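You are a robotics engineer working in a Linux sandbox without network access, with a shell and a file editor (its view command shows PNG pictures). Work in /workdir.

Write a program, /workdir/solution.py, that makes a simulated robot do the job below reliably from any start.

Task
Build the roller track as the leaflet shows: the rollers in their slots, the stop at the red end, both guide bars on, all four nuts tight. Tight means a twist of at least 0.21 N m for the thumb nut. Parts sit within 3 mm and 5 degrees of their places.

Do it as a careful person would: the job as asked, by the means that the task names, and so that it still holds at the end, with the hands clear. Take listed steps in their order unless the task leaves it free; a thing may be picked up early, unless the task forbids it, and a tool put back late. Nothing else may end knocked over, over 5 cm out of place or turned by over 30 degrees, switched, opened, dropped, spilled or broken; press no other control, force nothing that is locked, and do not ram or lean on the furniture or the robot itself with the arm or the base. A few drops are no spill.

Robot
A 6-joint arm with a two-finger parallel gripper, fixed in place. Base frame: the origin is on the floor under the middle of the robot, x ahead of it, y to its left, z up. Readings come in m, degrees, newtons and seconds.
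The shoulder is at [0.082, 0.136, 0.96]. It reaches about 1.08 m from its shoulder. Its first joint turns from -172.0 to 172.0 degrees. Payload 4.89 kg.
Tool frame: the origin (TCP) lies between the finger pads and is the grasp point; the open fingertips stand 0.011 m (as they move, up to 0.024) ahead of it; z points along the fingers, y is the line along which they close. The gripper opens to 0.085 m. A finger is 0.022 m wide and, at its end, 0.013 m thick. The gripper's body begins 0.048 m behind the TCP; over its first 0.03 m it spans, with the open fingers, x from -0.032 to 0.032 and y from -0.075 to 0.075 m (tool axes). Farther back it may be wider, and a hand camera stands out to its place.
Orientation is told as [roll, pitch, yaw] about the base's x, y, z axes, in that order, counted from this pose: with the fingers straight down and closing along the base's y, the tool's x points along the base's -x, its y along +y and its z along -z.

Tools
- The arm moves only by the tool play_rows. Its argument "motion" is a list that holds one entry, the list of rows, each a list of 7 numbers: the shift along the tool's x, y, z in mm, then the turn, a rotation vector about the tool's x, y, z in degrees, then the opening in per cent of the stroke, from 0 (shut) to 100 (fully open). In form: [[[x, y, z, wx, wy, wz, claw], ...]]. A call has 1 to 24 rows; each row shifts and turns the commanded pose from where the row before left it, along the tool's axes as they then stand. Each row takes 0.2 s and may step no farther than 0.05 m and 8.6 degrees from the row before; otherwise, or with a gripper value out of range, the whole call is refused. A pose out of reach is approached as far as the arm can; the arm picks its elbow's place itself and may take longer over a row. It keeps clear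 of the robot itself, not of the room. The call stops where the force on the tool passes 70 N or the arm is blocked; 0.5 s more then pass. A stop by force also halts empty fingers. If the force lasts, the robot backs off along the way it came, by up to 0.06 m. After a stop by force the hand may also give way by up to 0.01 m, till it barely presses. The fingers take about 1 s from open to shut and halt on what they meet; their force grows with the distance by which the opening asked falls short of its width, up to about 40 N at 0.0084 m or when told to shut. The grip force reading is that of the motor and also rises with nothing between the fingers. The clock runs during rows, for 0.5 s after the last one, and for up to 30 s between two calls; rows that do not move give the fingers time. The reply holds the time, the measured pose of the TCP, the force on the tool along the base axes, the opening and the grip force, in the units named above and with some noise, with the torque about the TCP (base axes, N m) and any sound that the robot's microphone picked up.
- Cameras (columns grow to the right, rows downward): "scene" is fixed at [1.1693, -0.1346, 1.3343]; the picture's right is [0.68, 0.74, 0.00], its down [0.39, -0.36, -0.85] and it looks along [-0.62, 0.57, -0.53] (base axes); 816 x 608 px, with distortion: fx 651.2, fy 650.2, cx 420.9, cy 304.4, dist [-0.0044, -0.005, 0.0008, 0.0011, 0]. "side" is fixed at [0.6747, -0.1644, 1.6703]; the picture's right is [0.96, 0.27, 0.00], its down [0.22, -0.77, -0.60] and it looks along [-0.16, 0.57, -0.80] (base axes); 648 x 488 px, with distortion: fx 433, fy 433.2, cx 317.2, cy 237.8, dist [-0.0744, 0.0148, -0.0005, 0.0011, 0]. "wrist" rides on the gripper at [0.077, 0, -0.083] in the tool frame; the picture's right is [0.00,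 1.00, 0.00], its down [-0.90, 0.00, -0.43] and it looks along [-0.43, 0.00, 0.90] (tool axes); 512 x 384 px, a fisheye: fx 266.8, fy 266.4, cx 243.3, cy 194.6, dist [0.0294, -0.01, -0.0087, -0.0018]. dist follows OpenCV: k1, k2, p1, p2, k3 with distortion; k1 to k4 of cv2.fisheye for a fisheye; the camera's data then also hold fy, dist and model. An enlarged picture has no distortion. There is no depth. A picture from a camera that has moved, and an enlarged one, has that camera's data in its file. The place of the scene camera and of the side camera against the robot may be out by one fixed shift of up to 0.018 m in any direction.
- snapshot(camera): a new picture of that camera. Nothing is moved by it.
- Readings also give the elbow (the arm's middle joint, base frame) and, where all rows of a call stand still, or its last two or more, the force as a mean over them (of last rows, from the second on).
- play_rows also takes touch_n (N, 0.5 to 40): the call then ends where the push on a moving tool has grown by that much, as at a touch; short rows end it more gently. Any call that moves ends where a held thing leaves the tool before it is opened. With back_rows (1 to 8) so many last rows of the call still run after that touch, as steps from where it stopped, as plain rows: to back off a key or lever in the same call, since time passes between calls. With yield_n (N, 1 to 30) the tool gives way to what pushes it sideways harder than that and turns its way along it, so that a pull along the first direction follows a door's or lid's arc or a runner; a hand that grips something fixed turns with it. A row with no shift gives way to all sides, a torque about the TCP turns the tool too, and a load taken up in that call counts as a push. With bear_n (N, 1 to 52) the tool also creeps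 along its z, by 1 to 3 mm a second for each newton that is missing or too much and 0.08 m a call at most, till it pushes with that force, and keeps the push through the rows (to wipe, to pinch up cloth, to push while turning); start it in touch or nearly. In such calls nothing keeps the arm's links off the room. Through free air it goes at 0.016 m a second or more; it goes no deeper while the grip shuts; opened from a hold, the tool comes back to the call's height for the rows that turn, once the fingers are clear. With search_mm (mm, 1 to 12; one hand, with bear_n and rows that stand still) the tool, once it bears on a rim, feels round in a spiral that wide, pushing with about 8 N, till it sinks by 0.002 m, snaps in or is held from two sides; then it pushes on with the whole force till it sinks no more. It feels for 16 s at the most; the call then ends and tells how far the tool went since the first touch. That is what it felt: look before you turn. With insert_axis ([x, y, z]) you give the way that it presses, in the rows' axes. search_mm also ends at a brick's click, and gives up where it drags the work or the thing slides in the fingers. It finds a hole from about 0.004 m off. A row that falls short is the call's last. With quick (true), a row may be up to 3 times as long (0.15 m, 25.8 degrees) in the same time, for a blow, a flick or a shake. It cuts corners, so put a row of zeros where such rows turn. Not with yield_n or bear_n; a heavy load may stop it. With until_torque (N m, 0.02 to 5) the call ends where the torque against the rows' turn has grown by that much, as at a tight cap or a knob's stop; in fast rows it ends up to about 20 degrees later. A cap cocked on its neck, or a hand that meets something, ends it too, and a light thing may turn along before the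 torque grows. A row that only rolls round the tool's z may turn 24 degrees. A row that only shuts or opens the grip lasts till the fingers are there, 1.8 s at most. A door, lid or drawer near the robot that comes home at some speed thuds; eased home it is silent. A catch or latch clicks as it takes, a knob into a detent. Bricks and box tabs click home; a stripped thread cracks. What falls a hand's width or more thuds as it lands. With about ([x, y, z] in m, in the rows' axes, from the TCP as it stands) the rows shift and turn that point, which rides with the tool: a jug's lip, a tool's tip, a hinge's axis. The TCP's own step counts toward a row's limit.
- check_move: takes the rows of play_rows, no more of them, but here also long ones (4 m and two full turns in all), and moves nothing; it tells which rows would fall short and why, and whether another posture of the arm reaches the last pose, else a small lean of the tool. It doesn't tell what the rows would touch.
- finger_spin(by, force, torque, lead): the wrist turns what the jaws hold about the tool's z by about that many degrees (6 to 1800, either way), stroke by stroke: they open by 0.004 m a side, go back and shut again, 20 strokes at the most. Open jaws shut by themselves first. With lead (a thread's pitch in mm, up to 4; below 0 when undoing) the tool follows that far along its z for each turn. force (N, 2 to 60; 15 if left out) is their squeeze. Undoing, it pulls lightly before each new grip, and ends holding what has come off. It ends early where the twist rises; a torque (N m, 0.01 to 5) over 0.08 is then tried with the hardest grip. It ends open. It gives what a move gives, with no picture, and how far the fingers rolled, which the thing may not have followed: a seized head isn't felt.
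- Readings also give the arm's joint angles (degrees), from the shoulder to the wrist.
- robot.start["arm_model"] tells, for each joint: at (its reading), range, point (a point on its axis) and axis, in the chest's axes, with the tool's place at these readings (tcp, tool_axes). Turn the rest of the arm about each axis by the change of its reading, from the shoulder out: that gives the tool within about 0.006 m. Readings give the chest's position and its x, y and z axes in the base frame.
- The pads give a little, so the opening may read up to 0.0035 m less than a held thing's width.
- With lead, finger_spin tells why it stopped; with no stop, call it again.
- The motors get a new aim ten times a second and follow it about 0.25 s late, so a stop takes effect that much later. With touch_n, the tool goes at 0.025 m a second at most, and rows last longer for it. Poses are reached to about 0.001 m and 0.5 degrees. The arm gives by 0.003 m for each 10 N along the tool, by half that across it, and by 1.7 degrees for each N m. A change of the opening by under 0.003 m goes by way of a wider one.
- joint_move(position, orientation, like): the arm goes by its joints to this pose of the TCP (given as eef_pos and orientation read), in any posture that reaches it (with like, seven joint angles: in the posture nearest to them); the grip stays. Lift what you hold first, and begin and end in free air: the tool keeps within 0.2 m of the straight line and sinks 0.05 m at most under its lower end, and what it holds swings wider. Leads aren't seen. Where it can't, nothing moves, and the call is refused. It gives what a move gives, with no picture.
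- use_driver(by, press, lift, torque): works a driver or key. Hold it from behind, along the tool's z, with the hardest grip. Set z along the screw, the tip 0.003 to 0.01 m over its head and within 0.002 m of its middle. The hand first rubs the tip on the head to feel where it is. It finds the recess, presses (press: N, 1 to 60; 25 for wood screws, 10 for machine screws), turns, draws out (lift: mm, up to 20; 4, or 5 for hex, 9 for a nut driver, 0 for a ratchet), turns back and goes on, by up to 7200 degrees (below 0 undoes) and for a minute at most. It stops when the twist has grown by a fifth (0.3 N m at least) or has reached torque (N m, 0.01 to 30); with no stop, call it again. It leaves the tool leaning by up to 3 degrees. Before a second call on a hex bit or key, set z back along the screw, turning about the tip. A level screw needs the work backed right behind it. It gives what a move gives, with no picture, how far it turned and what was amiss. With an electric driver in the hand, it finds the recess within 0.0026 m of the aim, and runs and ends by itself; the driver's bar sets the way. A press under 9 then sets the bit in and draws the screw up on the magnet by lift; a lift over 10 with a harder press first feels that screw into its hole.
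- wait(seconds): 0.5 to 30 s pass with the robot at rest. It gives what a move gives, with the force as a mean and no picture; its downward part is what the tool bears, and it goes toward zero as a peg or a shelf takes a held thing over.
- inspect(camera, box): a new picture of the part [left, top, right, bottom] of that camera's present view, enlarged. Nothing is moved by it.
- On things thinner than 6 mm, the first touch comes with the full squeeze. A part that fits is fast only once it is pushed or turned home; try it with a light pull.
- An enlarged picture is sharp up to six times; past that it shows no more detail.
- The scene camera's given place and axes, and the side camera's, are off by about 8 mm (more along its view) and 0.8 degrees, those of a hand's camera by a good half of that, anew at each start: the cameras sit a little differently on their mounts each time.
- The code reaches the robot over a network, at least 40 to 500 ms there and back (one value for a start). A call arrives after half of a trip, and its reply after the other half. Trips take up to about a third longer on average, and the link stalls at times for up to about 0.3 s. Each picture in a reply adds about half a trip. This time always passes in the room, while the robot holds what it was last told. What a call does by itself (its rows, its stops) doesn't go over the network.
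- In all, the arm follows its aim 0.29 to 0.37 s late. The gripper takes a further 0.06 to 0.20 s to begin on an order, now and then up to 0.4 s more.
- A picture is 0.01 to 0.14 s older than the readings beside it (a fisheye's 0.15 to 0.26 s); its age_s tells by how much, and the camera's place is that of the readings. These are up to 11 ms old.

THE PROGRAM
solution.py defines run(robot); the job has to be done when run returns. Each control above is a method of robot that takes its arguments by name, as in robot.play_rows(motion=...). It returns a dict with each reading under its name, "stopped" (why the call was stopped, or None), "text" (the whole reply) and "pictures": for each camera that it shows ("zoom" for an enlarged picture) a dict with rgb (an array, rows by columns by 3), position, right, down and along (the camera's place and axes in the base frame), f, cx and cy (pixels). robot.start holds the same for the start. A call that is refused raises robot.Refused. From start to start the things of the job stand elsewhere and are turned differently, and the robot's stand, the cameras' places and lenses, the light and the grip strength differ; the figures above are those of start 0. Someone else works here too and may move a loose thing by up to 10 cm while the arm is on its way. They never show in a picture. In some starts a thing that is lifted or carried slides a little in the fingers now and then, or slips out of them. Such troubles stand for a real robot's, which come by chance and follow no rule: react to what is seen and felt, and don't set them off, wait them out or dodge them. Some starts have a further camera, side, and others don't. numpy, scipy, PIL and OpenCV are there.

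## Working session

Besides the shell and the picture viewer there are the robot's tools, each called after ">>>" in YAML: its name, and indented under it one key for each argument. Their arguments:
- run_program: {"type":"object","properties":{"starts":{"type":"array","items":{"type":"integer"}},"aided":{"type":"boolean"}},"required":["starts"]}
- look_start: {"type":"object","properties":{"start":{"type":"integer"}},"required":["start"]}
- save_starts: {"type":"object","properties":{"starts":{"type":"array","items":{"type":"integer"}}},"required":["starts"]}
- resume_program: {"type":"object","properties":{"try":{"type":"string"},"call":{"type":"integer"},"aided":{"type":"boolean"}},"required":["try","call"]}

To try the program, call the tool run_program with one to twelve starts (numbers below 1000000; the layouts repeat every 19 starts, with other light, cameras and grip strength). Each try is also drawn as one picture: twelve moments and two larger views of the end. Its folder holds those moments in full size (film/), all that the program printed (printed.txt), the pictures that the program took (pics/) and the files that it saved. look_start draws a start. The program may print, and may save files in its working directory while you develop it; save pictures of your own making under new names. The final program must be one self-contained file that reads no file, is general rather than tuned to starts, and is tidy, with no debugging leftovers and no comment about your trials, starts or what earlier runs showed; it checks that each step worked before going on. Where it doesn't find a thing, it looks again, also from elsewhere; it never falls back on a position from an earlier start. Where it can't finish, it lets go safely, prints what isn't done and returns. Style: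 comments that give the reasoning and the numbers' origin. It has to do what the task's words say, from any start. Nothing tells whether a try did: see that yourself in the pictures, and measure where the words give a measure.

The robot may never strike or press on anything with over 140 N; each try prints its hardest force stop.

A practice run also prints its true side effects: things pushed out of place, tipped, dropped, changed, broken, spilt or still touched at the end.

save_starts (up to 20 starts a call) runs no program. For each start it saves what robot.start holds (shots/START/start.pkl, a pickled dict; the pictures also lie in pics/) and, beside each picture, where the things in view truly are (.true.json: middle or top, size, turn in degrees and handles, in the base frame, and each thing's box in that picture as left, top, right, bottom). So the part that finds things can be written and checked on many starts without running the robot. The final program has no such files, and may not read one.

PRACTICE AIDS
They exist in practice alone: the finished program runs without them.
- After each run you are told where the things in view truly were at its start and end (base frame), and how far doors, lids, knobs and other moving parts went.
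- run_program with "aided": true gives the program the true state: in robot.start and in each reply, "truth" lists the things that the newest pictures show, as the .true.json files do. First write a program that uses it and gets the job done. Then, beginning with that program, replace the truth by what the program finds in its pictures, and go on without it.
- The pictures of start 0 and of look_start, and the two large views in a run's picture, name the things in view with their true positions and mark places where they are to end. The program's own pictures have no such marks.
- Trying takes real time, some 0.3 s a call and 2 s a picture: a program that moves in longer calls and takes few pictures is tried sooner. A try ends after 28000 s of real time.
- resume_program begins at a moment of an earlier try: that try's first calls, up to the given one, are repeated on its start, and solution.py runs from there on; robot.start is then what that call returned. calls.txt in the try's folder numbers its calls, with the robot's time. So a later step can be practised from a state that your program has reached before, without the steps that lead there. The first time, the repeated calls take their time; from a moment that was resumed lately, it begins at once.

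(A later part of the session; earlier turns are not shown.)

```bash
cd /workdir; cat src/00_head.py src/10_camera.py src/20_arm.py
```

```text
"""Builds the roller track: eight rollers, the end stop, two guide bars, four thumb nuts.

The wrist camera is first calibrated on the track's frame, which also gives the frame's place.
Each part is then found, looked at again just before the grasp, measured once more in the
hand, set in by touch, and checked in a picture. A part that slips is sought anew, and stood
upright if it has fallen over. The nuts are spun down and then turned slowly against the twist.

Lengths are in m and angles in degrees. The sizes of the frame and the parts are measured in
close pictures; those of the hand and the arm's limits are from the robot's description.
"""
import itertools
from contextlib import suppress
from dataclasses import dataclass
from functools import cached_property

import cv2
import numpy as np
from scipy import ndimage
from scipy.optimize import least_squares
from scipy.spatial.transform import Rotation

MM = 0.001
UP = np.array([0.0, 0.0, 1.0])
BENCH_HEIGHT = 0.74  # a standard bench; only the first guess of the calibration

# The frame's axes: origin on the bench under its middle, x toward the red end, z up.
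SLOT_X = np.arange(-4, 5) * 45 * MM  # eight roller slots, then the stop's
SLOT_FLOOR = 32 * MM
RAIL_Y, RAIL_HALF_WIDTH, RAIL_HALF_LENGTH, RAIL_TOP = 91 * MM, 11 * MM, 200 * MM, 45 * MM
RAIL_INNER = RAIL_Y - RAIL_HALF_WIDTH
STUD_X, STUD_TOP = 157.5 * MM, 74 * MM
AXLE, ROLLER_TOP, STOP_TOP, BAR_TOP = 36 * MM, 48.5 * MM, 74 * MM, 61 * MM  # heights when built in
THREAD_START = 67 * MM  # a nut's foot drops this low on its stud before the thread takes it
CROSS_PIECES = [(-170 * MM, 15 * MM, 5.5 * MM), (0.0, 15 * MM, 5.5 * MM),  # x, half width, top
                (180 * MM, 12 * MM, SLOT_FLOOR)]  # the last is the red one


class Failure(Exception):
    """The job cannot be finished."""


class Mishap(Exception):
    """A step went wrong, and may be begun again."""


# ---------------------------------------------------------------------------- geometry

def unit(vector):
    return vector / np.maximum(np.linalg.norm(vector, axis=-1, keepdims=True), 1e-12)


def wrap(angle):
    return (angle + 180.0) % 360.0 - 180.0


def turn(axis, angle):
    return Rotation.from_rotvec(np.asarray(axis, float) * angle, degrees=True).as_matrix()


def heading(vector):
    return np.degrees(np.arctan2(vector[1], vector[0]))


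def level(angle):
    """The level unit vector with this heading."""
    return turn(UP, angle)[:, 0]


def swing(start, end):
    """The rotation vector of the shortest turn from one direction to another."""
    axis = np.cross(start, end)
    return unit(axis) * np.degrees(np.arctan2(np.linalg.norm(axis), np.dot(start, end)))


def soften(misses, scale):
    """Misses whose squares grow only slowly beyond scale, so that stray points count little."""
    return np.sign(misses) * scale * np.sqrt(np.log1p((misses / scale) ** 2))


class Pose:
    """A place p and axes R (as columns); it maps its own coordinates to the outer ones."""

    def __init__(self, p, R):
        self.p, self.R = np.array(p, float), np.array(R, float)

    def __call__(self, points):
        return np.asarray(points, float) @ self.R.T + self.p

    def __matmul__(self, other):
        return Pose(self(other.p), self.R @ other.R)

    def inverse(self):
        return Pose(-self.R.T @ self.p, self.R.T)

    def local(self, points):
        return (np.asarray(points, float) - self.p) @ self.R

    def shifted(self, shift):
        return Pose(self.p + shift, self.R)

    def raised(self, height):
        return self.shifted(height * UP)

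    def backed(self, distance):
        """Drawn back along its own z: for the tool, against the way the fingers point."""
        return self.shifted(-distance * self.R[:, 2])

    def turn_to(self, other):
        """How far (radians) the other pose is turned against this one."""
        return Rotation.from_matrix(self.R.T @ other.R).magnitude()

    def nudged(self, step):
        """Shifted (mm) and turned (degrees) along its own axes."""
        return self @ Pose(np.asarray(step[:3]) * MM, turn(step[3:], 1.0))


ORIGIN = Pose([0, 0, 0], np.eye(3))
NOWHERE = np.zeros((0, 3))
FINGERS_DOWN = np.diag([-1.0, 1.0, -1.0])


def tool_axes(yaw, lean=(0.0, 0.0, 0.0)):
    """Fingers down and the camera looking toward yaw, then leaned by a rotation vector."""
    return turn(lean, 1.0) @ turn(UP, yaw) @ FINGERS_DOWN


def lean_toward(direction, angle):
    """The lean that swings the fingertips toward this heading."""
    return np.cross(-UP, level(direction)) * angle


def box(xs, ys, zs):
    return np.array(list(itertools.product(xs, ys, zs)), float)


def rounded_box(half, radius):
    corner = np.asarray(half) - radius + radius * unit(box((0, 1), (0, 1), (0, 1))[1:])
    return np.vstack([signs * corner for signs in box((-1, 1), (-1, 1), (-1, 1))])


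def cylinder(radius, half_length, axis):
    """Two rings of points; the axis is x (0) or z (2)."""
    rings = [[radius * np.cos(a), radius * np.sin(a), z] for z in (-half_length, half_length)
             for a in np.arange(32) * np.pi / 16]
    return np.roll(rings, 1 if axis == 0 else 0, axis=1)


# ---------------------------------------------------------------------------- the hand

FULL_OPENING = 85.6 * MM  # what 100 % of the stroke stands for
FINGER_HALF_WIDTH, FINGER_THICKNESS = 11 * MM, 13 * MM


def tip_reach(opening):
    """How far the fingertips, which swing on links, stand ahead of the TCP; gauged on the bench."""
    return np.interp(opening / MM, [0, 15, 30, 43, 60, 85], [23.9, 24.2, 23.6, 22.1, 18.8, 10.8]) * MM


def hand_outline(opening):
    """Convex bodies, traced round the hand as the wrist camera shows it, in the tool's axes."""
    inner, tip = opening / 2 / MM, tip_reach(opening) / MM
    finger = box((-11.5, 11.5), (inner - 0.3, inner + 15), (tip - 38, tip + 1))
    knuckle = box((-19, 19), (inner + 4, inner + 34), (tip - 50, tip - 32))
    links = np.vstack([box((-19, 19), (inner + 3, inner + 45), (tip - 45,)),
                       box((-19, 19), (8, 78), (-60,))])
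    palm = box((-32, 15), (0, 40), (-60, -50))
    return [body * [1, side, 1] * MM for body in (finger, knuckle, links, palm) for side in (-1, 1)]
# ---------------------------------------------------------------------------- pictures

LENS_RIM = 1.3  # radians; the fisheye's model holds up to here, which is beyond its picture


class View:
    """A picture with its camera; the camera's axes are right, down and along."""

    def __init__(self, picture, tint=(1.0, 1.0, 1.0)):
        self.tint = np.asarray(tint, np.float32)  # the bench's colour, which counts as grey
        self.tool, self.opening = None, 0.0  # the hand, in a picture of the wrist camera
        self.rgb = np.ascontiguousarray(picture["rgb"])
        axes = np.array([picture["right"], picture["down"], picture["along"]], float).T
        self.stated = Pose(picture["position"], Rotation.from_matrix(axes).as_matrix())
        self.camera = self.stated
        self.focal = np.array([picture["f"], picture.get("fy", picture["f"])])
        self.centre = np.array([picture["cx"], picture["cy"]])
        # The fixed cameras only give a first hint, so their slight distortion is ignored.
        self.fisheye = np.array(picture["dist"]) if picture.get("model") == "fisheye" else None
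        self.size = np.array(self.rgb.shape[1::-1])

    def _bend(self, angle):
        return angle * (1 + np.polyval([*self.fisheye[::-1], 0.0], angle ** 2))

    def project(self, points, camera=None):
        seen = (camera or self.camera).local(points)
        flat, depth = seen[..., :2], seen[..., 2:]
        if self.fisheye is None:
            return flat / np.maximum(depth, MM) * self.focal + self.centre
        angle = np.arctan2(np.linalg.norm(flat, axis=-1, keepdims=True), depth)
        return unit(flat) * self._bend(np.minimum(angle, LENS_RIM)) * self.focal + self.centre

    def flatten(self, pixels):
        """Where the pixels' rays meet the plane one unit ahead of the camera."""
        flat = (np.asarray(pixels, float) - self.centre) / self.focal
        if self.fisheye is None:
            return flat
        radius = np.linalg.norm(flat, axis=-1, keepdims=True)
        angle = radius
        for _ in range(6):  # the bend is slight, so this undoes it quickly
            angle = angle + radius - self._bend(angle)
        return unit(flat) * np.tan(np.minimum(angle, LENS_RIM))

    def rays(self, pixels):
        flat = self.flatten(pixels)
        return unit(np.concatenate([flat, np.ones_like(flat[..., :1])], axis=-1)) @ self.camera.R.T

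    def at_height(self, pixels, height):
        """Where the pixels' rays meet a level plane."""
        rays = self.rays(pixels)
        drop = np.minimum(rays[..., 2:], -0.05)  # rays to the horizon end far away
        return self.camera.p + rays * (height - self.camera.p[2]) / drop

    def inside(self, pixels, margin=2):
        return np.all((pixels >= margin) & (pixels <= self.size - 1 - margin), axis=-1)

    def sees(self, points, margin=2):
        pixels = self.project(points)
        column, row = np.moveaxis(np.clip(np.round(pixels), 0, self.size - 1).astype(int), -1, 0)
        return self.inside(pixels, margin) & ~self.hidden[row, column]

    @cached_property
    def balanced(self):
        """The picture without its grain and its colour cast."""
        return cv2.GaussianBlur(self.rgb.astype(np.float32), (0, 0), 0.7) / self.tint

    @cached_property
    def hidden(self):
        """Where the hand or the lens's rim covers the picture."""
        mask = np.zeros(self.size[::-1], np.uint8)
        if self.fisheye is not None:
            rows, columns = np.indices(mask.shape)
            mask[np.hypot(columns - self.centre[0], rows - self.centre[1]) > self.focal[0]] = 1
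        if self.tool is not None:
            for corners in hand_outline(self.opening):
                self.paint(mask, self.tool(corners))
        return mask > 0

    @cached_property
    def colours(self):
        """Masks by the ratios of red and blue to green, which shade and brightness don't alter.

        Each limit lies about midway between a material's colour and the next one on the bench.
        """
        red, green, blue = np.moveaxis(np.log(self.balanced + 6), 2, 0)  # 6 calms dark pixels
        warm, cool = red - green, blue - green
        light, grey = self.balanced.mean(axis=2), np.hypot(warm, cool) < 0.2
        bench = np.percentile(light[grey & ~self.hidden], 60) if np.any(grey & ~self.hidden) else 0.0
        masks = {"blue": cool - warm > 0.42,
                 "red": warm + 0.6 * cool > 0.45,
                 "yellow": (cool < -0.4) & (warm < -0.29 * cool),
                 "brass": (warm - cool > 0.2) & (cool < -0.12),
                 "paper": (warm > 0.035) & (np.abs(cool) < 0.12),
                 "grey": grey, "bare": grey & (light > 0.65 * bench),
                 "black": (np.hypot(warm, cool) < 0.35) & (light < 0.58 * bench)}
        masks["black"] &= ~masks["brass"]
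        masks["wood"] = ndimage.binary_opening(masks["brass"] & ~masks["yellow"], iterations=2)
        return {name: mask & ~self.hidden for name, mask in masks.items()}

    def paint(self, mask, corners, value=1):
        """Fills the picture of the convex body with these corners."""
        pixels = np.clip(self.project(corners), -4000, 4000)
        if self.fisheye is not None:  # straight edges bend, so follow them in steps
            ring = corners[cv2.convexHull(pixels.astype(np.float32), returnPoints=False)[:, 0]]
            pixels = self.project(np.linspace(ring, np.roll(ring, -1, axis=0), 9, axis=1))
            cv2.fillPoly(mask, [np.round(pixels.reshape(-1, 2)).astype(np.int32)], value)
        else:
            cv2.fillConvexPoly(mask, cv2.convexHull(np.round(pixels).astype(np.int32)), value)
        return mask

    def cover(self, corners):
        return self.paint(np.zeros(self.size[::-1], np.uint8), corners) > 0


def sample(image, pixels):
    """The image's values at a 2-D array of pixels, interpolated; 0 outside."""
    pixels = np.clip(pixels, -9, 9999).astype(np.float32)
    return cv2.remap(image, pixels[..., 0], pixels[..., 1], cv2.INTER_LINEAR)


def shown_as(colour, points, views):
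    """For each point, whether any of the views shows this colour there."""
    return np.any([sample(view.colours[colour] * 1.0, view.project(points)[None])[0] > 0.9
                   for view in views], axis=0)


def widened(mask, pixels):
    return cv2.dilate(mask.astype(np.uint8), np.ones((2 * pixels + 1,) * 2, np.uint8)) > 0
# ---------------------------------------------------------------------------- the arm

STILL = np.zeros(6)  # a step that only gives the arm or the fingers time
SLOW_TURN = np.array([0, 0, 0, 0, 0, 2])  # a step of a clockwise turn at 10 degrees a second
STROKE = 72  # of a quick turn: three rows that roll as far as a row may


def split(R):
    """The yaw and the lean of these tool axes; the inverse of tool_axes."""
    lean = swing(-UP, R[:, 2])
    return heading((turn(lean, -1.0) @ R @ FINGERS_DOWN)[:, 0]), lean


class Arm:
    """Straight moves of the tool, the grip, and pictures of the wrist camera."""

    def __init__(self, robot):
        self.robot, self.claw = robot, 100.0
        self._note(robot.start)
        self.rim = View(robot.start["pictures"]["wrist"])  # the lens, for aiming enlargements
        self.lens = self.pose.inverse() @ self.rim.stated
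        self.mount = ORIGIN  # the camera's true pose within its stated one, once calibrated
        self.tint = np.ones(3)
        # The links' lengths, from the joints' axes in the robot's own model.
        model = robot.start["arm_model"]
        points, axes = np.array(model["point"]), np.array(model["axis"])
        self.shoulder = points[0] + robot.start["chest position"]
        self.sideways = (model["tcp"] - points[0]) @ axes[1]
        in_plane = points - np.outer(points @ axes[1], axes[1])
        self.span = sum(np.linalg.norm(in_plane[i] - in_plane[j]) for i, j in ((1, 3), (3, 4)))
        self.wrist_link = np.linalg.norm(np.cross(points[6] - points[5], axes[6]))
        self.hand_length = (model["tcp"] - points[5]) @ axes[6]

    def _note(self, reply):
        self.reply, self.width = reply, reply["grip_width"]
        if "passed its limit" in (reply.get("stopped") or ""):  # DEV
            import traceback  # DEV
            log("FORCE", [f.name for f in traceback.extract_stack()[-6:]], reply["time_s"])  # DEV
        self.force = np.array(reply.get("mean force", reply["contact_force"]), float)
        turned = Rotation.from_euler("xyz", reply["orientation"], degrees=True).as_matrix()
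        self.pose = Pose(reply["eef_pos"], turned @ FINGERS_DOWN)
        return reply

    def forearm(self, pose):
        """The forearm's end from the shoulder at this pose, the first joint's angle, the wrist's link."""
        wrist = pose([0, 0, -self.hand_length]) - self.shoulder
        radius = max(np.hypot(*wrist[:2]), 1.1 * self.sideways)
        first = heading(wrist) - np.degrees(np.arcsin(self.sideways / radius))
        link = unit(np.cross(pose.R[:, 2], level(first + 90)))
        return wrist - self.sideways * level(first + 90) - self.wrist_link * link, first, link

    def posture(self, pose):
        """The first and the last joint's angle at this pose, and the reach left to spare."""
        end, first, link = self.forearm(pose)
        return first, -heading(pose.R.T @ -link), self.span - np.linalg.norm(end)

    def wrist_clears(self, pose, points):
        """A leaned hand brings the wrist's housings low; they reach 60 mm from their axis."""
        end, first, _ = self.forearm(pose)
        points, axis = points - self.shoulder - end, level(first + 90)
        nearest = np.outer(np.clip(points @ axis, 0, self.sideways), axis)
        return np.linalg.norm(points - nearest, axis=1).min() > 70 * MM

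    def reaches(self, pose):
        """A nearly straight arm moves poorly, so 8 mm of the reach stay unused."""
        _, last, spare = self.posture(pose)
        return spare > 8 * MM and abs(last) < 168  # the last joint stops at 175

    def within_reach(self, pose):
        """The pose, drawn toward the shoulder as far as the arm needs it."""
        inward = -level(heading(pose.p - self.shoulder))
        for _ in range(3):
            pose = pose.shifted(inward * max(0.0, 10 * MM - self.posture(pose)[2]))
        return pose

    def play(self, steps, **options):
        """Plays steps (mm, degrees) with the present grip; gives why it stopped, or None."""
        rows = [[*map(float, step), float(self.claw)] for step in steps]
        for start in range(0, len(rows), 24):
            if self._note(self.robot.play_rows(motion=[rows[start:start + 24]], **options))["stopped"]:
                break
        return self.reply["stopped"]

    def steps(self, targets, stride):
        """Steps through the targets, turning the way that keeps the last joint in its range.

        A row may shift by 50 mm and turn by 8.6 degrees, and the steps stay under that.
        """
        steps, start = [], self.pose
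        for target in targets:
            (yaw, lean), (end_yaw, end_lean) = split(start.R), split(target.R)
            (first, last, _), (end_first, end_last, _) = self.posture(start), self.posture(target)
            by_joints = (end_first - first) - (end_last - last)
            spin = by_joints + wrap(end_yaw - yaw - by_joints)
            angle = np.hypot(spin, np.linalg.norm(end_lean - lean))
            count = int(np.ceil(max(np.linalg.norm(target.p - start.p) / stride, angle / 8, 1e-9)))
            here = start
            for share in np.arange(1, count + 1) / count:
                there = Pose(start.p + share * (target.p - start.p),
                             tool_axes(yaw + share * spin, lean + share * (end_lean - lean)))
                step = here.inverse() @ there
                steps.append([*step.p / MM, *Rotation.from_matrix(step.R).as_rotvec(degrees=True)])
                here = there
            start = target
        return steps

    def move(self, *targets, stride=45 * MM):
        """Moves through free air, and comes to rest."""
        stopped = self.play(self.steps(targets, stride) + [STILL] * 2)
        if stopped or np.linalg.norm(self.pose.p - targets[-1].p) > 15 * MM:  # far more than it lags
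            raise Mishap(stopped or "a move fell short")

    def settle(self, target, tolerance=0.3 * MM):
        """The joints stick by about a millimetre, but the readings are true: correct by them."""
        for _ in range(5):
            x, y, z = target.local(self.pose.p)
            at_end = 0.1 * target.turn_to(self.pose)  # a held part's end is about 0.1 m out
            if max(np.hypot(x, y), abs(z) / 2, at_end) < tolerance:
                break
            self.move(target, stride=10 * MM)

    def back_off(self, distance):
        self.move(self.within_reach(self.pose.backed(distance)), stride=15 * MM)

    def feel(self, target, force, stride=3 * MM):
        """Moves slowly toward the target until the push grows by force; says if it did."""
        return bool(self.play(self.steps([target], stride), touch_n=force))

    def probe(self, target):
        """Feels with the shut fingertips. No pad cushions that touch, so it goes half as fast."""
        return self.feel(target, 3, 1.5 * MM)

    def grip(self, opening):
        self.claw = float(np.clip(100 * opening / FULL_OPENING, 0, 100))
        return self.play([STILL] * 3)

    def search(self, radius):
        """Bears down lightly on the rim of a hole, and feels round for the hole."""
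        down = (-UP @ self.pose.R).tolist()
        self.play([STILL] * 3, bear_n=6, search_mm=radius / MM, insert_axis=down)

    def spin(self, opening, torque):
        """One quick clockwise stroke: shuts, turns, opens, turns back. Says if the twist stopped it."""
        rest, ahead = [STILL] * 2, [np.array([0, 0, 0, 0, 0, STROKE / 3])] * 3
        self.claw = 0.0
        stopped = self.play(rest + ahead + rest, until_torque=torque)
        log("  stroke", stopped and stopped[:60], self.force, self.reply["ft_torque"], self.width / MM, self.reply["time_s"])  # DEV
        self.claw = 100 * opening / FULL_OPENING
        return self.play(rest + [-step for step in ahead if not stopped]) or stopped

    def turn_until(self, angle, torque):
        """Turns slowly clockwise; says if the twist, with what is there already, reached this torque."""
        twist = np.mean([self.robot.wait(seconds=0.5)["ft_torque"][2] for _ in range(4)])  # it is noisy
        stopped = self.play([SLOW_TURN] * (angle // 2), until_torque=max(0.1, float(torque - twist)))
        return "torque" in (stopped or "")

    def _view(self, picture):
        view = View(picture, self.tint)
        view.camera = view.stated @ self.mount
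        view.tool, view.opening = view.stated @ self.lens.inverse(), self.width
        return view

    def picture(self):
        return self._view(self.robot.snapshot(camera="wrist")["pictures"]["wrist"])

    def close_up(self, point, half):
        """An enlarged picture round this point, half so many pixels to each side."""
        pixel = self.rim.project(np.asarray(point), self.pose @ self.lens @ self.mount)
        pixel = np.clip(pixel, half, self.rim.size - half).astype(int)
        area = [int(edge) for edge in (*(pixel - half), *(pixel + half))]
        return self._view(self.robot.inspect(camera="wrist", box=area)["pictures"]["zoom"])

    def vantage(self, point, height, yaw, slant=10.0, lean=0.0):
        """The tool pose whose camera sees the point from this height, slant degrees ahead."""
        R = tool_axes(yaw, lean_toward(yaw, lean))
        camera = point + height * (UP - np.tan(np.radians(slant)) * level(yaw))
        return Pose(camera - R @ self.lens.p, R)
```

```bash
cd /workdir; cat src/25_parts.py
```

```text
# ---------------------------------------------------------------------------- the parts

@dataclass(eq=False)
class Kind:
    """A kind of part. Its axes: origin in its middle, x along it, z up."""
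    name: str
    colour: str
    body: np.ndarray  # the convex body of that colour
    half: np.ndarray  # half its whole length, width and height
    tips: float  # how high over its middle the fingertips are to grip it
    grips: tuple  # where along it it may be gripped, the best first
    pitch: float  # how far the hand may lean along it,
    roll: float  # and across it
    entry: float = 0.0  # how far above its place it is still clear of the frame


ROLLER = Kind("roller", "blue", cylinder(12.5 * MM, 73 * MM, 0), np.array([98, 12.5, 12.5]) * MM,
              -7 * MM, (0, 20 * MM, 40 * MM, 55 * MM), 30, 16, 25 * MM)
STOP = Kind("end stop", "red", rounded_box((78, 7.9, 21), 1.8) * MM, np.array([98, 8, 21]) * MM,
            -2 * MM, (0, 20 * MM, 40 * MM), 30, 24, 17 * MM)
# The fingers must come down between two rollers, which lie 45 mm apart.
BAR = Kind("guide bar", "yellow", box((-200, 200), (-10, 10), (-8, 8)) * MM, np.array([200, 10, 8]) * MM,
           -5 * MM, (67.5 * MM, 112.5 * MM), 0, 0, 33 * MM)
# A nut is as dark as the frame and the fingers, so it is known by the brass ring in its top.
NUT = Kind("thumb nut", "brass", cylinder(4.5 * MM, 0, 2) + 9 * MM * UP, np.array([14, 14, 9]) * MM,
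           -4 * MM, (0,), 50, 0, 11 * MM)
KNOB = cylinder(13.5 * MM, 6 * MM, 2) + 3 * MM * UP  # a nut's black knob,
COLLAR = cylinder(8 * MM, 3 * MM, 2) - 6 * MM * UP  # and the brass collar under it
# A nut that has fallen may rest on the rims of both, on its side or upside down.
NUT_ATTITUDES = [turn(UP, yaw) @ turn((0, 1, 0), tilt) for tilt in range(0, 181, 45)
                 for yaw in range(0, 360, 15 if tilt % 180 else 360)]
NUT_MATCH = 680  # mm2: three quarters of what a nut in full view covers, brass counting double
# The stop or a bar may fall on its side. Its axes then still have z up.
TIPPED = {STOP: Kind("end stop", "red", STOP.body[:, [0, 2, 1]], STOP.half[[0, 2, 1]],
                     -3 * MM, STOP.grips, 30, 0),
          BAR: Kind("guide bar", "yellow", BAR.body[:, [0, 2, 1]], BAR.half[[0, 2, 1]],
                    3 * MM, (0, 40 * MM, 80 * MM), 0, 0)}


def upright(pose):
    return pose.R[2, 2] > 0.99


def righting_pitch(axis):
    """The hand's pitch at which a held nut with this axis (tool's axes) stands most upright.

    Gives also the tilt that is left. Beyond these pitches the camera or the palm meets the bench.
    """
    pitch = np.degrees(np.arctan2(axis[0], -axis[2]))
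    return np.clip(pitch, -25, 50), abs(pitch - np.clip(pitch, -25, 50))


def strips(view, colour, height, length, width):
    """Straight strips of this colour, taken to lie at this height; over half of one may be hidden."""
    labels, _ = ndimage.label(view.colours[colour])
    found = []
    for label in np.flatnonzero(np.bincount(labels.ravel())[1:] > 120) + 1:  # fewer pixels are specks
        pixels = np.argwhere(labels == label)[:, ::-1]
        points = view.at_height(pixels[::1 + len(pixels) // 3000], height)[:, :2]
        points = points[np.linalg.norm(points - view.camera.p[:2], axis=1) < 2.5]
        enough = max(40, len(points) // 6)
        while len(points) > enough:  # parts that touch make one patch: peel them off in turn
            best = np.zeros(len(points), bool)
            for angle in range(0, 180, 2):
                across = points @ level(angle)[:2]
                order = np.sort(across)
                start = order[np.argmax(np.searchsorted(order, order + width) - np.arange(len(order)))]
                if np.sum((across >= start) & (across < start + width)) > best.sum():
                    best = (across >= start) & (across < start + width)
            middle = points[best].mean(axis=0)
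            axis = np.linalg.svd(points[best] - middle, full_matrices=False)[2][0]
            along, across = (points - middle) @ axis, (points - middle) @ [-axis[1], axis[0]]
            low, high = np.percentile(along[best], [0.3, 99.7])
            if 0.4 * length < high - low < 1.5 * length and across[best].std() > 3.5 * MM:
                middle += axis * (low + high) / 2
                found.append(Pose([*middle, height], turn(UP, heading(axis))))
            points = points[~best & (np.abs(across) > 0.7 * width)]
    return found


def spots(view, mask, height, least, most):
    """The middles of the mask's patches that have a radius in this range at this height."""
    labels, _ = ndimage.label(mask)
    found = []
    for label, window in enumerate(ndimage.find_objects(labels), 1):
        pixels = np.argwhere(labels[window] == label)[:, ::-1] + [window[1].start, window[0].start]
        points = view.at_height(pixels, height)
        if least < np.linalg.norm(points - points.mean(axis=0), axis=1).max() < most:
            found.append(points.mean(axis=0))
    return found


def rings(view, height):
    """Small brass spots at this height in the middle of a grey disc that stands out dark."""
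    light = view.balanced.mean(axis=2)
    circle = cylinder(1.0, 0, 2)[None, :32]
    found = []
    for middle in spots(view, widened(view.colours["brass"], 1), height, 2 * MM, 11 * MM):
        # One circle runs midway between the ring and the knob's rim, the other well outside.
        disc, beyond = (view.project(middle + circle * radius * MM) for radius in (9.5, 24))
        darkest, dark = np.percentile(sample(light, disc), [15, 85])
        if (sample(view.colours["grey"] * 1.0, disc).mean() > 0.85 and darkest > 0.5 * dark
                and np.mean(sample(light, beyond) > 1.15 * dark) > 0.4):
            found.append(middle)
    return found


def match_nut(view, middle):
    """Lays a drawing of a nut in each attitude on the black and the brass near this point.

    Gives for each how well it covers them (mm2, brass counting double), and on which ray.
    """
    step, reach, half = 0.5 * MM, 28, 36  # the drawing's pixel; in pixels, its play and its size
    plane = Pose(middle, turn(swing(UP, unit(view.camera.p - middle)), 1.0))
    xs, ys = np.meshgrid(*[np.arange(-reach - half, reach + half + 1) * step] * 2)
    masks = np.dstack([view.colours["black"], view.colours["brass"]]).astype(np.float32)
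    seen = 2 * sample(masks, view.project(plane(np.dstack([xs, ys, 0 * xs])))) - 1
    scores, rays = [], []
    for attitude in NUT_ATTITUDES:
        axes = plane.R.T @ attitude
        layers = [(COLLAR, (0, 2)), (KNOB, (1, 0)), (NUT.body, (0, 2))]
        drawing = np.zeros((2 * half + 1, 2 * half + 1, 2), np.float32)
        for body, weights in layers if axes[2, 2] > 0 else layers[1::-1]:  # the farthest first
            corners = np.round(body @ axes[:2].T / step + half).astype(np.int32)
            cv2.fillConvexPoly(drawing, cv2.convexHull(corners), weights)
        drawn = drawing.any(axis=2)
        drawing[widened(drawn, 6) & ~widened(drawn, 2)] = (-1, -0.5)  # round it both colours end
        _, best, _, at = cv2.minMaxLoc(cv2.matchTemplate(seen, drawing, cv2.TM_CCORR))
        scores.append(best * (step / MM) ** 2)
        rays.append(unit(plane([*(np.array(at) - reach) * step, 0]) - view.camera.p))
    return np.array(scores), rays


def fallen_nuts(view, height):
    """The brass or black spots at this height on which a drawing of a nut fits."""
    black = ndimage.binary_opening(view.colours["black"], iterations=2)
    found = (spots(view, view.colours["brass"], height, 4 * MM, 14 * MM)
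             + spots(view, black, height, 9 * MM, 22 * MM))
    return [Pose(middle, np.eye(3)) for middle in found if match_nut(view, middle)[0].max() > NUT_MATCH]


def sight(view, kind, height):
    """Rough poses of the parts of this kind in a view, if their middles lie at this height."""
    if kind is NUT:
        return [Pose(top - NUT.half[2] * UP, np.eye(3)) for top in rings(view, height + NUT.half[2])]
    width = 2.6 * kind.half[1:].max()  # seen aslant, a side shows as well as the top
    return strips(view, kind.colour, height, 2 * kind.body[:, 0].max(), width)


def outline_points(view, kind, pose):
    """Points on the rim of the part's colour near where it should be, to a fraction of a pixel."""
    mask = view.colours[kind.colour]
    labels, _ = ndimage.label(mask)
    touched = np.bincount(labels[view.cover(pose(kind.body))], minlength=1)
    touched[0] = 0
    mask = ndimage.binary_fill_holes(np.isin(labels, np.flatnonzero(touched > 0.1 * touched.max())))
    rim = mask & ~ndimage.binary_erosion(mask, border_value=1) & ~widened(view.hidden, 4)
    rim &= view.cover(pose(kind.body + np.sign(kind.body) * [30 * MM, 10 * MM, 0]))
    pixels = np.argwhere(rim)[:, ::-1].astype(float)
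    pixels = pixels[view.inside(pixels, 5)]
    pixels = pixels[::1 + 2 * (len(pixels) // 700)]  # an odd stride takes from both sides
    if len(pixels) < 20:
        return np.zeros((0, 2))
    # A mask's rim depends on the colours beside it; the steepest change across it does not.
    soft = cv2.GaussianBlur(mask.astype(np.float32), (0, 0), 2.0)
    outward = -unit(sample(np.dstack(np.gradient(soft)[::-1]), pixels[None])[0])
    steps = np.arange(-2.5, 4.1, 0.5)
    profile = sample(view.balanced, pixels[:, None] + outward[:, None] * steps[:, None])
    profile -= 0.8 * profile.mean(axis=2, keepdims=True)  # grey edges near by must not draw it off
    change = np.linalg.norm(np.gradient(profile, axis=1), axis=2)
    weight = np.maximum(change - 0.7 * change.max(axis=1, keepdims=True), 0) + 1e-6
    return pixels + outward * (weight @ steps / weight.sum(axis=1))[:, None]


def hull_misses(corners, rays):
    """How far (mm) rays pass outside a convex body; all in the camera's axes."""
    flat = corners[:, :2] / np.maximum(corners[:, 2:], 5 * MM)
    ring = corners[cv2.convexHull(flat.astype(np.float32), returnPoints=False)[:, 0]]
    normals = unit(np.cross(np.roll(ring, -1, axis=0), ring))  # of the planes through the rim
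    return np.max(rays @ normals.T, axis=1) * np.linalg.norm(corners.mean(axis=0)) / MM


def outline_misses(view, flat, kind, pose):
    """How far (mm) the rays through the flattened points pass outside the part's colour."""
    rays = unit(np.column_stack([flat, np.ones(len(flat))]))
    if kind is ROLLER:  # its blue ends at the black caps, on the side that faces the camera
        eye, rays = pose.local(view.camera.p), rays @ view.camera.R.T @ pose.R
        half, radius = kind.body.max(axis=0)[:2]
        slant = np.linalg.norm(rays[:, 1:], axis=1)
        nearest = -(rays[:, 1:] @ eye[1:]) / slant ** 2
        aside = np.linalg.norm(eye[1:] + nearest[:, None] * rays[:, 1:], axis=1)
        met = nearest - np.sqrt(np.maximum(radius ** 2 - aside ** 2, (0.3 * radius) ** 2)) / slant
        return np.maximum(aside - radius, (np.abs(eye[0] + met * rays[:, 0]) - half) * slant) / MM
    # A box's side may lie in deep shade, and then the rim of its top is what shows.
    whole, top = (hull_misses(view.camera.local(pose(body)), rays)
                  for body in (kind.body, kind.body[kind.body[:, 2] > 0]))
    return np.where(np.abs(top) < np.abs(whole), top, whole)


def fit_part(kind, views, guess, spread):
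    """The pose whose outline lies best on the part's in all the views, and its mean miss (mm).

    spread says how far (mm, degrees) the part may be from the guess along its own axes.
    Where no pose fits, it gives None for the pose.
    """
    def misses(step, scale):
        pose = guess.nudged(step[:6])
        # A view's points share their errors, so each view counts as about ten measurements.
        found = [soften(outline_misses(view, flat, kind, pose) - step[6], scale) * np.sqrt(10 / len(flat))
                 for view, flat in outlines]
        return np.concatenate(found + [0.2 * step / spread])

    outlines = [(view, view.flatten(outline_points(view, kind, guess))) for view in views]
    if min(len(flat) for _, flat in outlines) < 20:
        return None, np.inf
    spread = np.array([*spread, 0.15])  # blur makes the whole outline a little fat or thin
    # Only the ends tell the place along the part, and only from near by: try a range first.
    slides = [np.array([x, 0, 0, 0, 0, 0, 0.0]) for x in np.linspace(-2, 2, 17) * spread[0]]
    fits = []
    for step in sorted(slides, key=lambda step: np.sum(misses(step, 3.0)[:-7] ** 2))[:2]:
        for scale in (3.0, 1.0, 0.4):
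            result = least_squares(misses, step, args=(scale,), max_nfev=25, x_scale=spread)
            step = result.x
        fits.append((result.cost, len(fits), step))
    pose, misfit = guess.nudged(min(fits)[2][:6]), 0.0
    for view, flat in outlines:
        place = view.cover(pose(kind.body)) & ~view.hidden  # a true fit is mostly filled with its colour
        miss = np.abs(outline_misses(view, flat, kind, pose))
        if place.sum() < 100 or view.colours[kind.colour][place].mean() < 0.6 or np.median(miss) > 1.5:
            return None, np.inf
        misfit += np.minimum(miss, 2.0).mean() / len(outlines)
    return pose, misfit


def find_rim(view, face, span, radius, marked):
    """Lays a circle on the rim of what is marked, within a span (x, y) of the middle of a face.

    Gives its shift along the face, and how much more is marked just inside it than outside.
    """
    step = 0.15 * MM
    half, play = int((radius + 2 * MM) / step), (np.array(span) / step).astype(int)
    xs, ys = np.meshgrid(*[np.arange(-count, count + 1) * step for count in play + half])
    marks = marked(sample(view.balanced, view.project(face(np.dstack([xs, ys, 0 * xs])))))
    beyond = np.hypot(*np.mgrid[-half:half + 1, -half:half + 1]) * step - radius
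    inner, outer = (-1.2 * MM < beyond) & (beyond < 0), (0 <= beyond) & (beyond < 2 * MM)
    pattern = (inner / inner.sum() - outer / outer.sum()).astype(np.float32)
    _, contrast, _, at = cv2.minMaxLoc(cv2.matchTemplate(np.clip(marks, 0, 1), pattern, cv2.TM_CCORR))
    return (np.array(at) - play) * step, contrast


def slide_to_hole(view, bar):
    """The bar slid along itself so that a hole lies where this view shows one, or None.

    Its ends are too far apart for one close picture, and the holes are what has to fit.
    """
    def paler(colour):  # than the bar's top; so are the hole's wall and what shows through it
        yellow = colour[..., 1] - colour[..., 2]
        return (0.9 - yellow / max(np.median(yellow), 20.0)) / 0.3

    hole = np.sign(bar.local(view.camera.p)[0]) * STUD_X
    for slide in np.array([0, 45, -45, 90, -90]) * MM:  # the sheen varies, so each look is short
        face = bar @ Pose([hole + slide, 0, BAR.half[2]], np.eye(3))
        shift, contrast = find_rim(view, face, (26 * MM, 1.5 * MM), 4 * MM, paler)
        log("  hole", slide / MM, shift / MM, contrast)  # DEV
        if contrast > 0.55:  # a straight edge, like the bar's end, gives half at most
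            return bar.shifted((slide + shift[0]) * bar.R[:, 0])
    return None


def slide_to_ring(view, nut):
    """The nut slid across itself so that its brass ring lies where this view shows it, or None."""
    def brassy(colour):
        return np.log((colour[..., 0] + 6) / (colour[..., 2] + 6)) / 0.4

    # The bore shows more or less of its brass wall, so only the ring's outer rim is matched.
    face = nut @ Pose(NUT.half[2] * UP, np.eye(3))
    shift, contrast = find_rim(view, face, (10 * MM, 10 * MM), 4.5 * MM, brassy)
    nut = Pose(nut([*shift, 0]), nut.R)
    top = view.project(nut(NUT.body * [2, 2, 1]))[None]  # the yellow of a bar is not ringed in grey
    log("ring", contrast, float(sample(view.colours["grey"] * 1.0, top).mean()))  # DEV
    return nut if contrast > 0.3 and sample(view.colours["grey"] * 1.0, top).mean() > 0.5 else None


def measure(kind, views, guess, spread):
    """The pose of a part that is known to lie near the guess, or None."""
    if kind is NUT:
        return slide_to_ring(views[-1], guess) if upright(guess) else guess
    part, _ = fit_part(kind, views, guess, spread)
    return slide_to_hole(views[-1], part) if kind is BAR and part is not None else part


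def on_ray(view, pose, height):
    """The level pose at this height that shows at the same spot of the view."""
    return Pose(view.at_height(view.project(pose.p), height), turn(UP, heading(pose.R[:, 0])))


def crossing(views, rays, lowest):
    """Where the rays of two views meet; a point that is nearly as low as it can be is put there."""
    eye = views[0].camera.p
    distance, _ = np.linalg.pinv(np.column_stack([rays[0], -rays[1]])) @ (views[1].camera.p - eye)
    if eye[2] + distance * rays[0][2] < lowest + 3.5 * MM:
        distance = (lowest - eye[2]) / rays[0][2]
    return eye + distance * rays[0]


def study_nut(views, rough, bench):
    """The pose of a nut from two views, or None. Where it stands upright, its ring tells it best."""
    pairs = [[match_nut(view, on_ray(views[0], rough, bench + height).p) for view in views]
             for height in (0.01, 0.035, 0.06)]  # on the bench, a holder or the rollers
    (scores, first), (others, second) = max(pairs, key=lambda pair: np.max(pair[0][0] + pair[1][0]))
    scores = (scores + others) / 2
    best = 0 if scores[0] > 0.85 * scores.max() else np.argmax(scores)  # upright is the likeliest
    log("  nut", int(best), int(scores[0]), int(scores[1:].max()), int(np.argmax(scores[1:]) + 1))  # DEV
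    attitude = NUT_ATTITUDES[best]
    depth = -np.min(np.vstack([KNOB, COLLAR]) @ attitude[2])
    nut = Pose(crossing(views, [first[best], second[best]], bench + depth), attitude)
    if best:
        return nut if scores[best] > NUT_MATCH else None
    seen = [slide_to_ring(view, nut) for view in views]
    if None in seen:
        return None
    rays = [unit(nut(NUT.half[2] * UP) - view.camera.p) for view, nut in zip(views, seen)]
    return Pose(crossing(views, rays, bench + 2 * depth) - depth * UP, attitude)


def study(kind, views, rough, bench):
    """How a loose part lies, from two views: its kind as it lies, and its pose or None.

    It is tried upright and on its side, on the bench and on top of other things.
    """
    if kind is NUT:
        return kind, study_nut(views, rough, bench)
    found, best, least = kind, None, 1.0
    rises = (8 * MM if kind is ROLLER else 0.0, 25 * MM, RAIL_TOP)  # a holder lifts a roller by 14 mm
    for rise, lying in itertools.product(rises, (kind, TIPPED.get(kind))):
        if lying is not None and least > 0.35:  # the outline is no sharper than that
            guess = on_ray(views[0], rough, bench + lying.half[2] + rise)
            part, misfit = fit_part(lying, views, guess, [8, 5, 8, 0.01 if kind is ROLLER else 1, 4, 5])
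            log("  trial", lying is kind, rise, misfit)  # DEV
            if misfit < least:
                found, best, least = lying, part, misfit
    if best is not None and best.p[2] < bench + found.half[2] + 2.5 * MM:
        best = on_ray(views[0], best, bench + found.half[2])
    return found, best


def squared(kind, held):
    """A part's pose in the tool's axes once the flat pads have centred and straightened it."""
    side = np.array([0.0, np.sign(held.R[1, 1]), 0.0])
    R = held.R if kind is NUT else turn(swing(held.R[:, 1], side), 1.0) @ held.R
    return Pose(held.p * [1, 0, 1], R)


def apart(kind, one, other):
    """How far two sightings are apart; a long part may be seen only in part."""
    along, across, _ = np.abs(one.local(other.p))
    return np.hypot(max(0.0, along - 0.5 * kind.half[0] * (kind is BAR)), across)


def same_part(kind, one, other):
    """Two parts cannot overlap, so sightings that do are of one."""
    along, across, _ = np.abs(one.local(other.p))
    return along < 1.2 * kind.half[0] and across < 1.6 * kind.half[1:].max()
```

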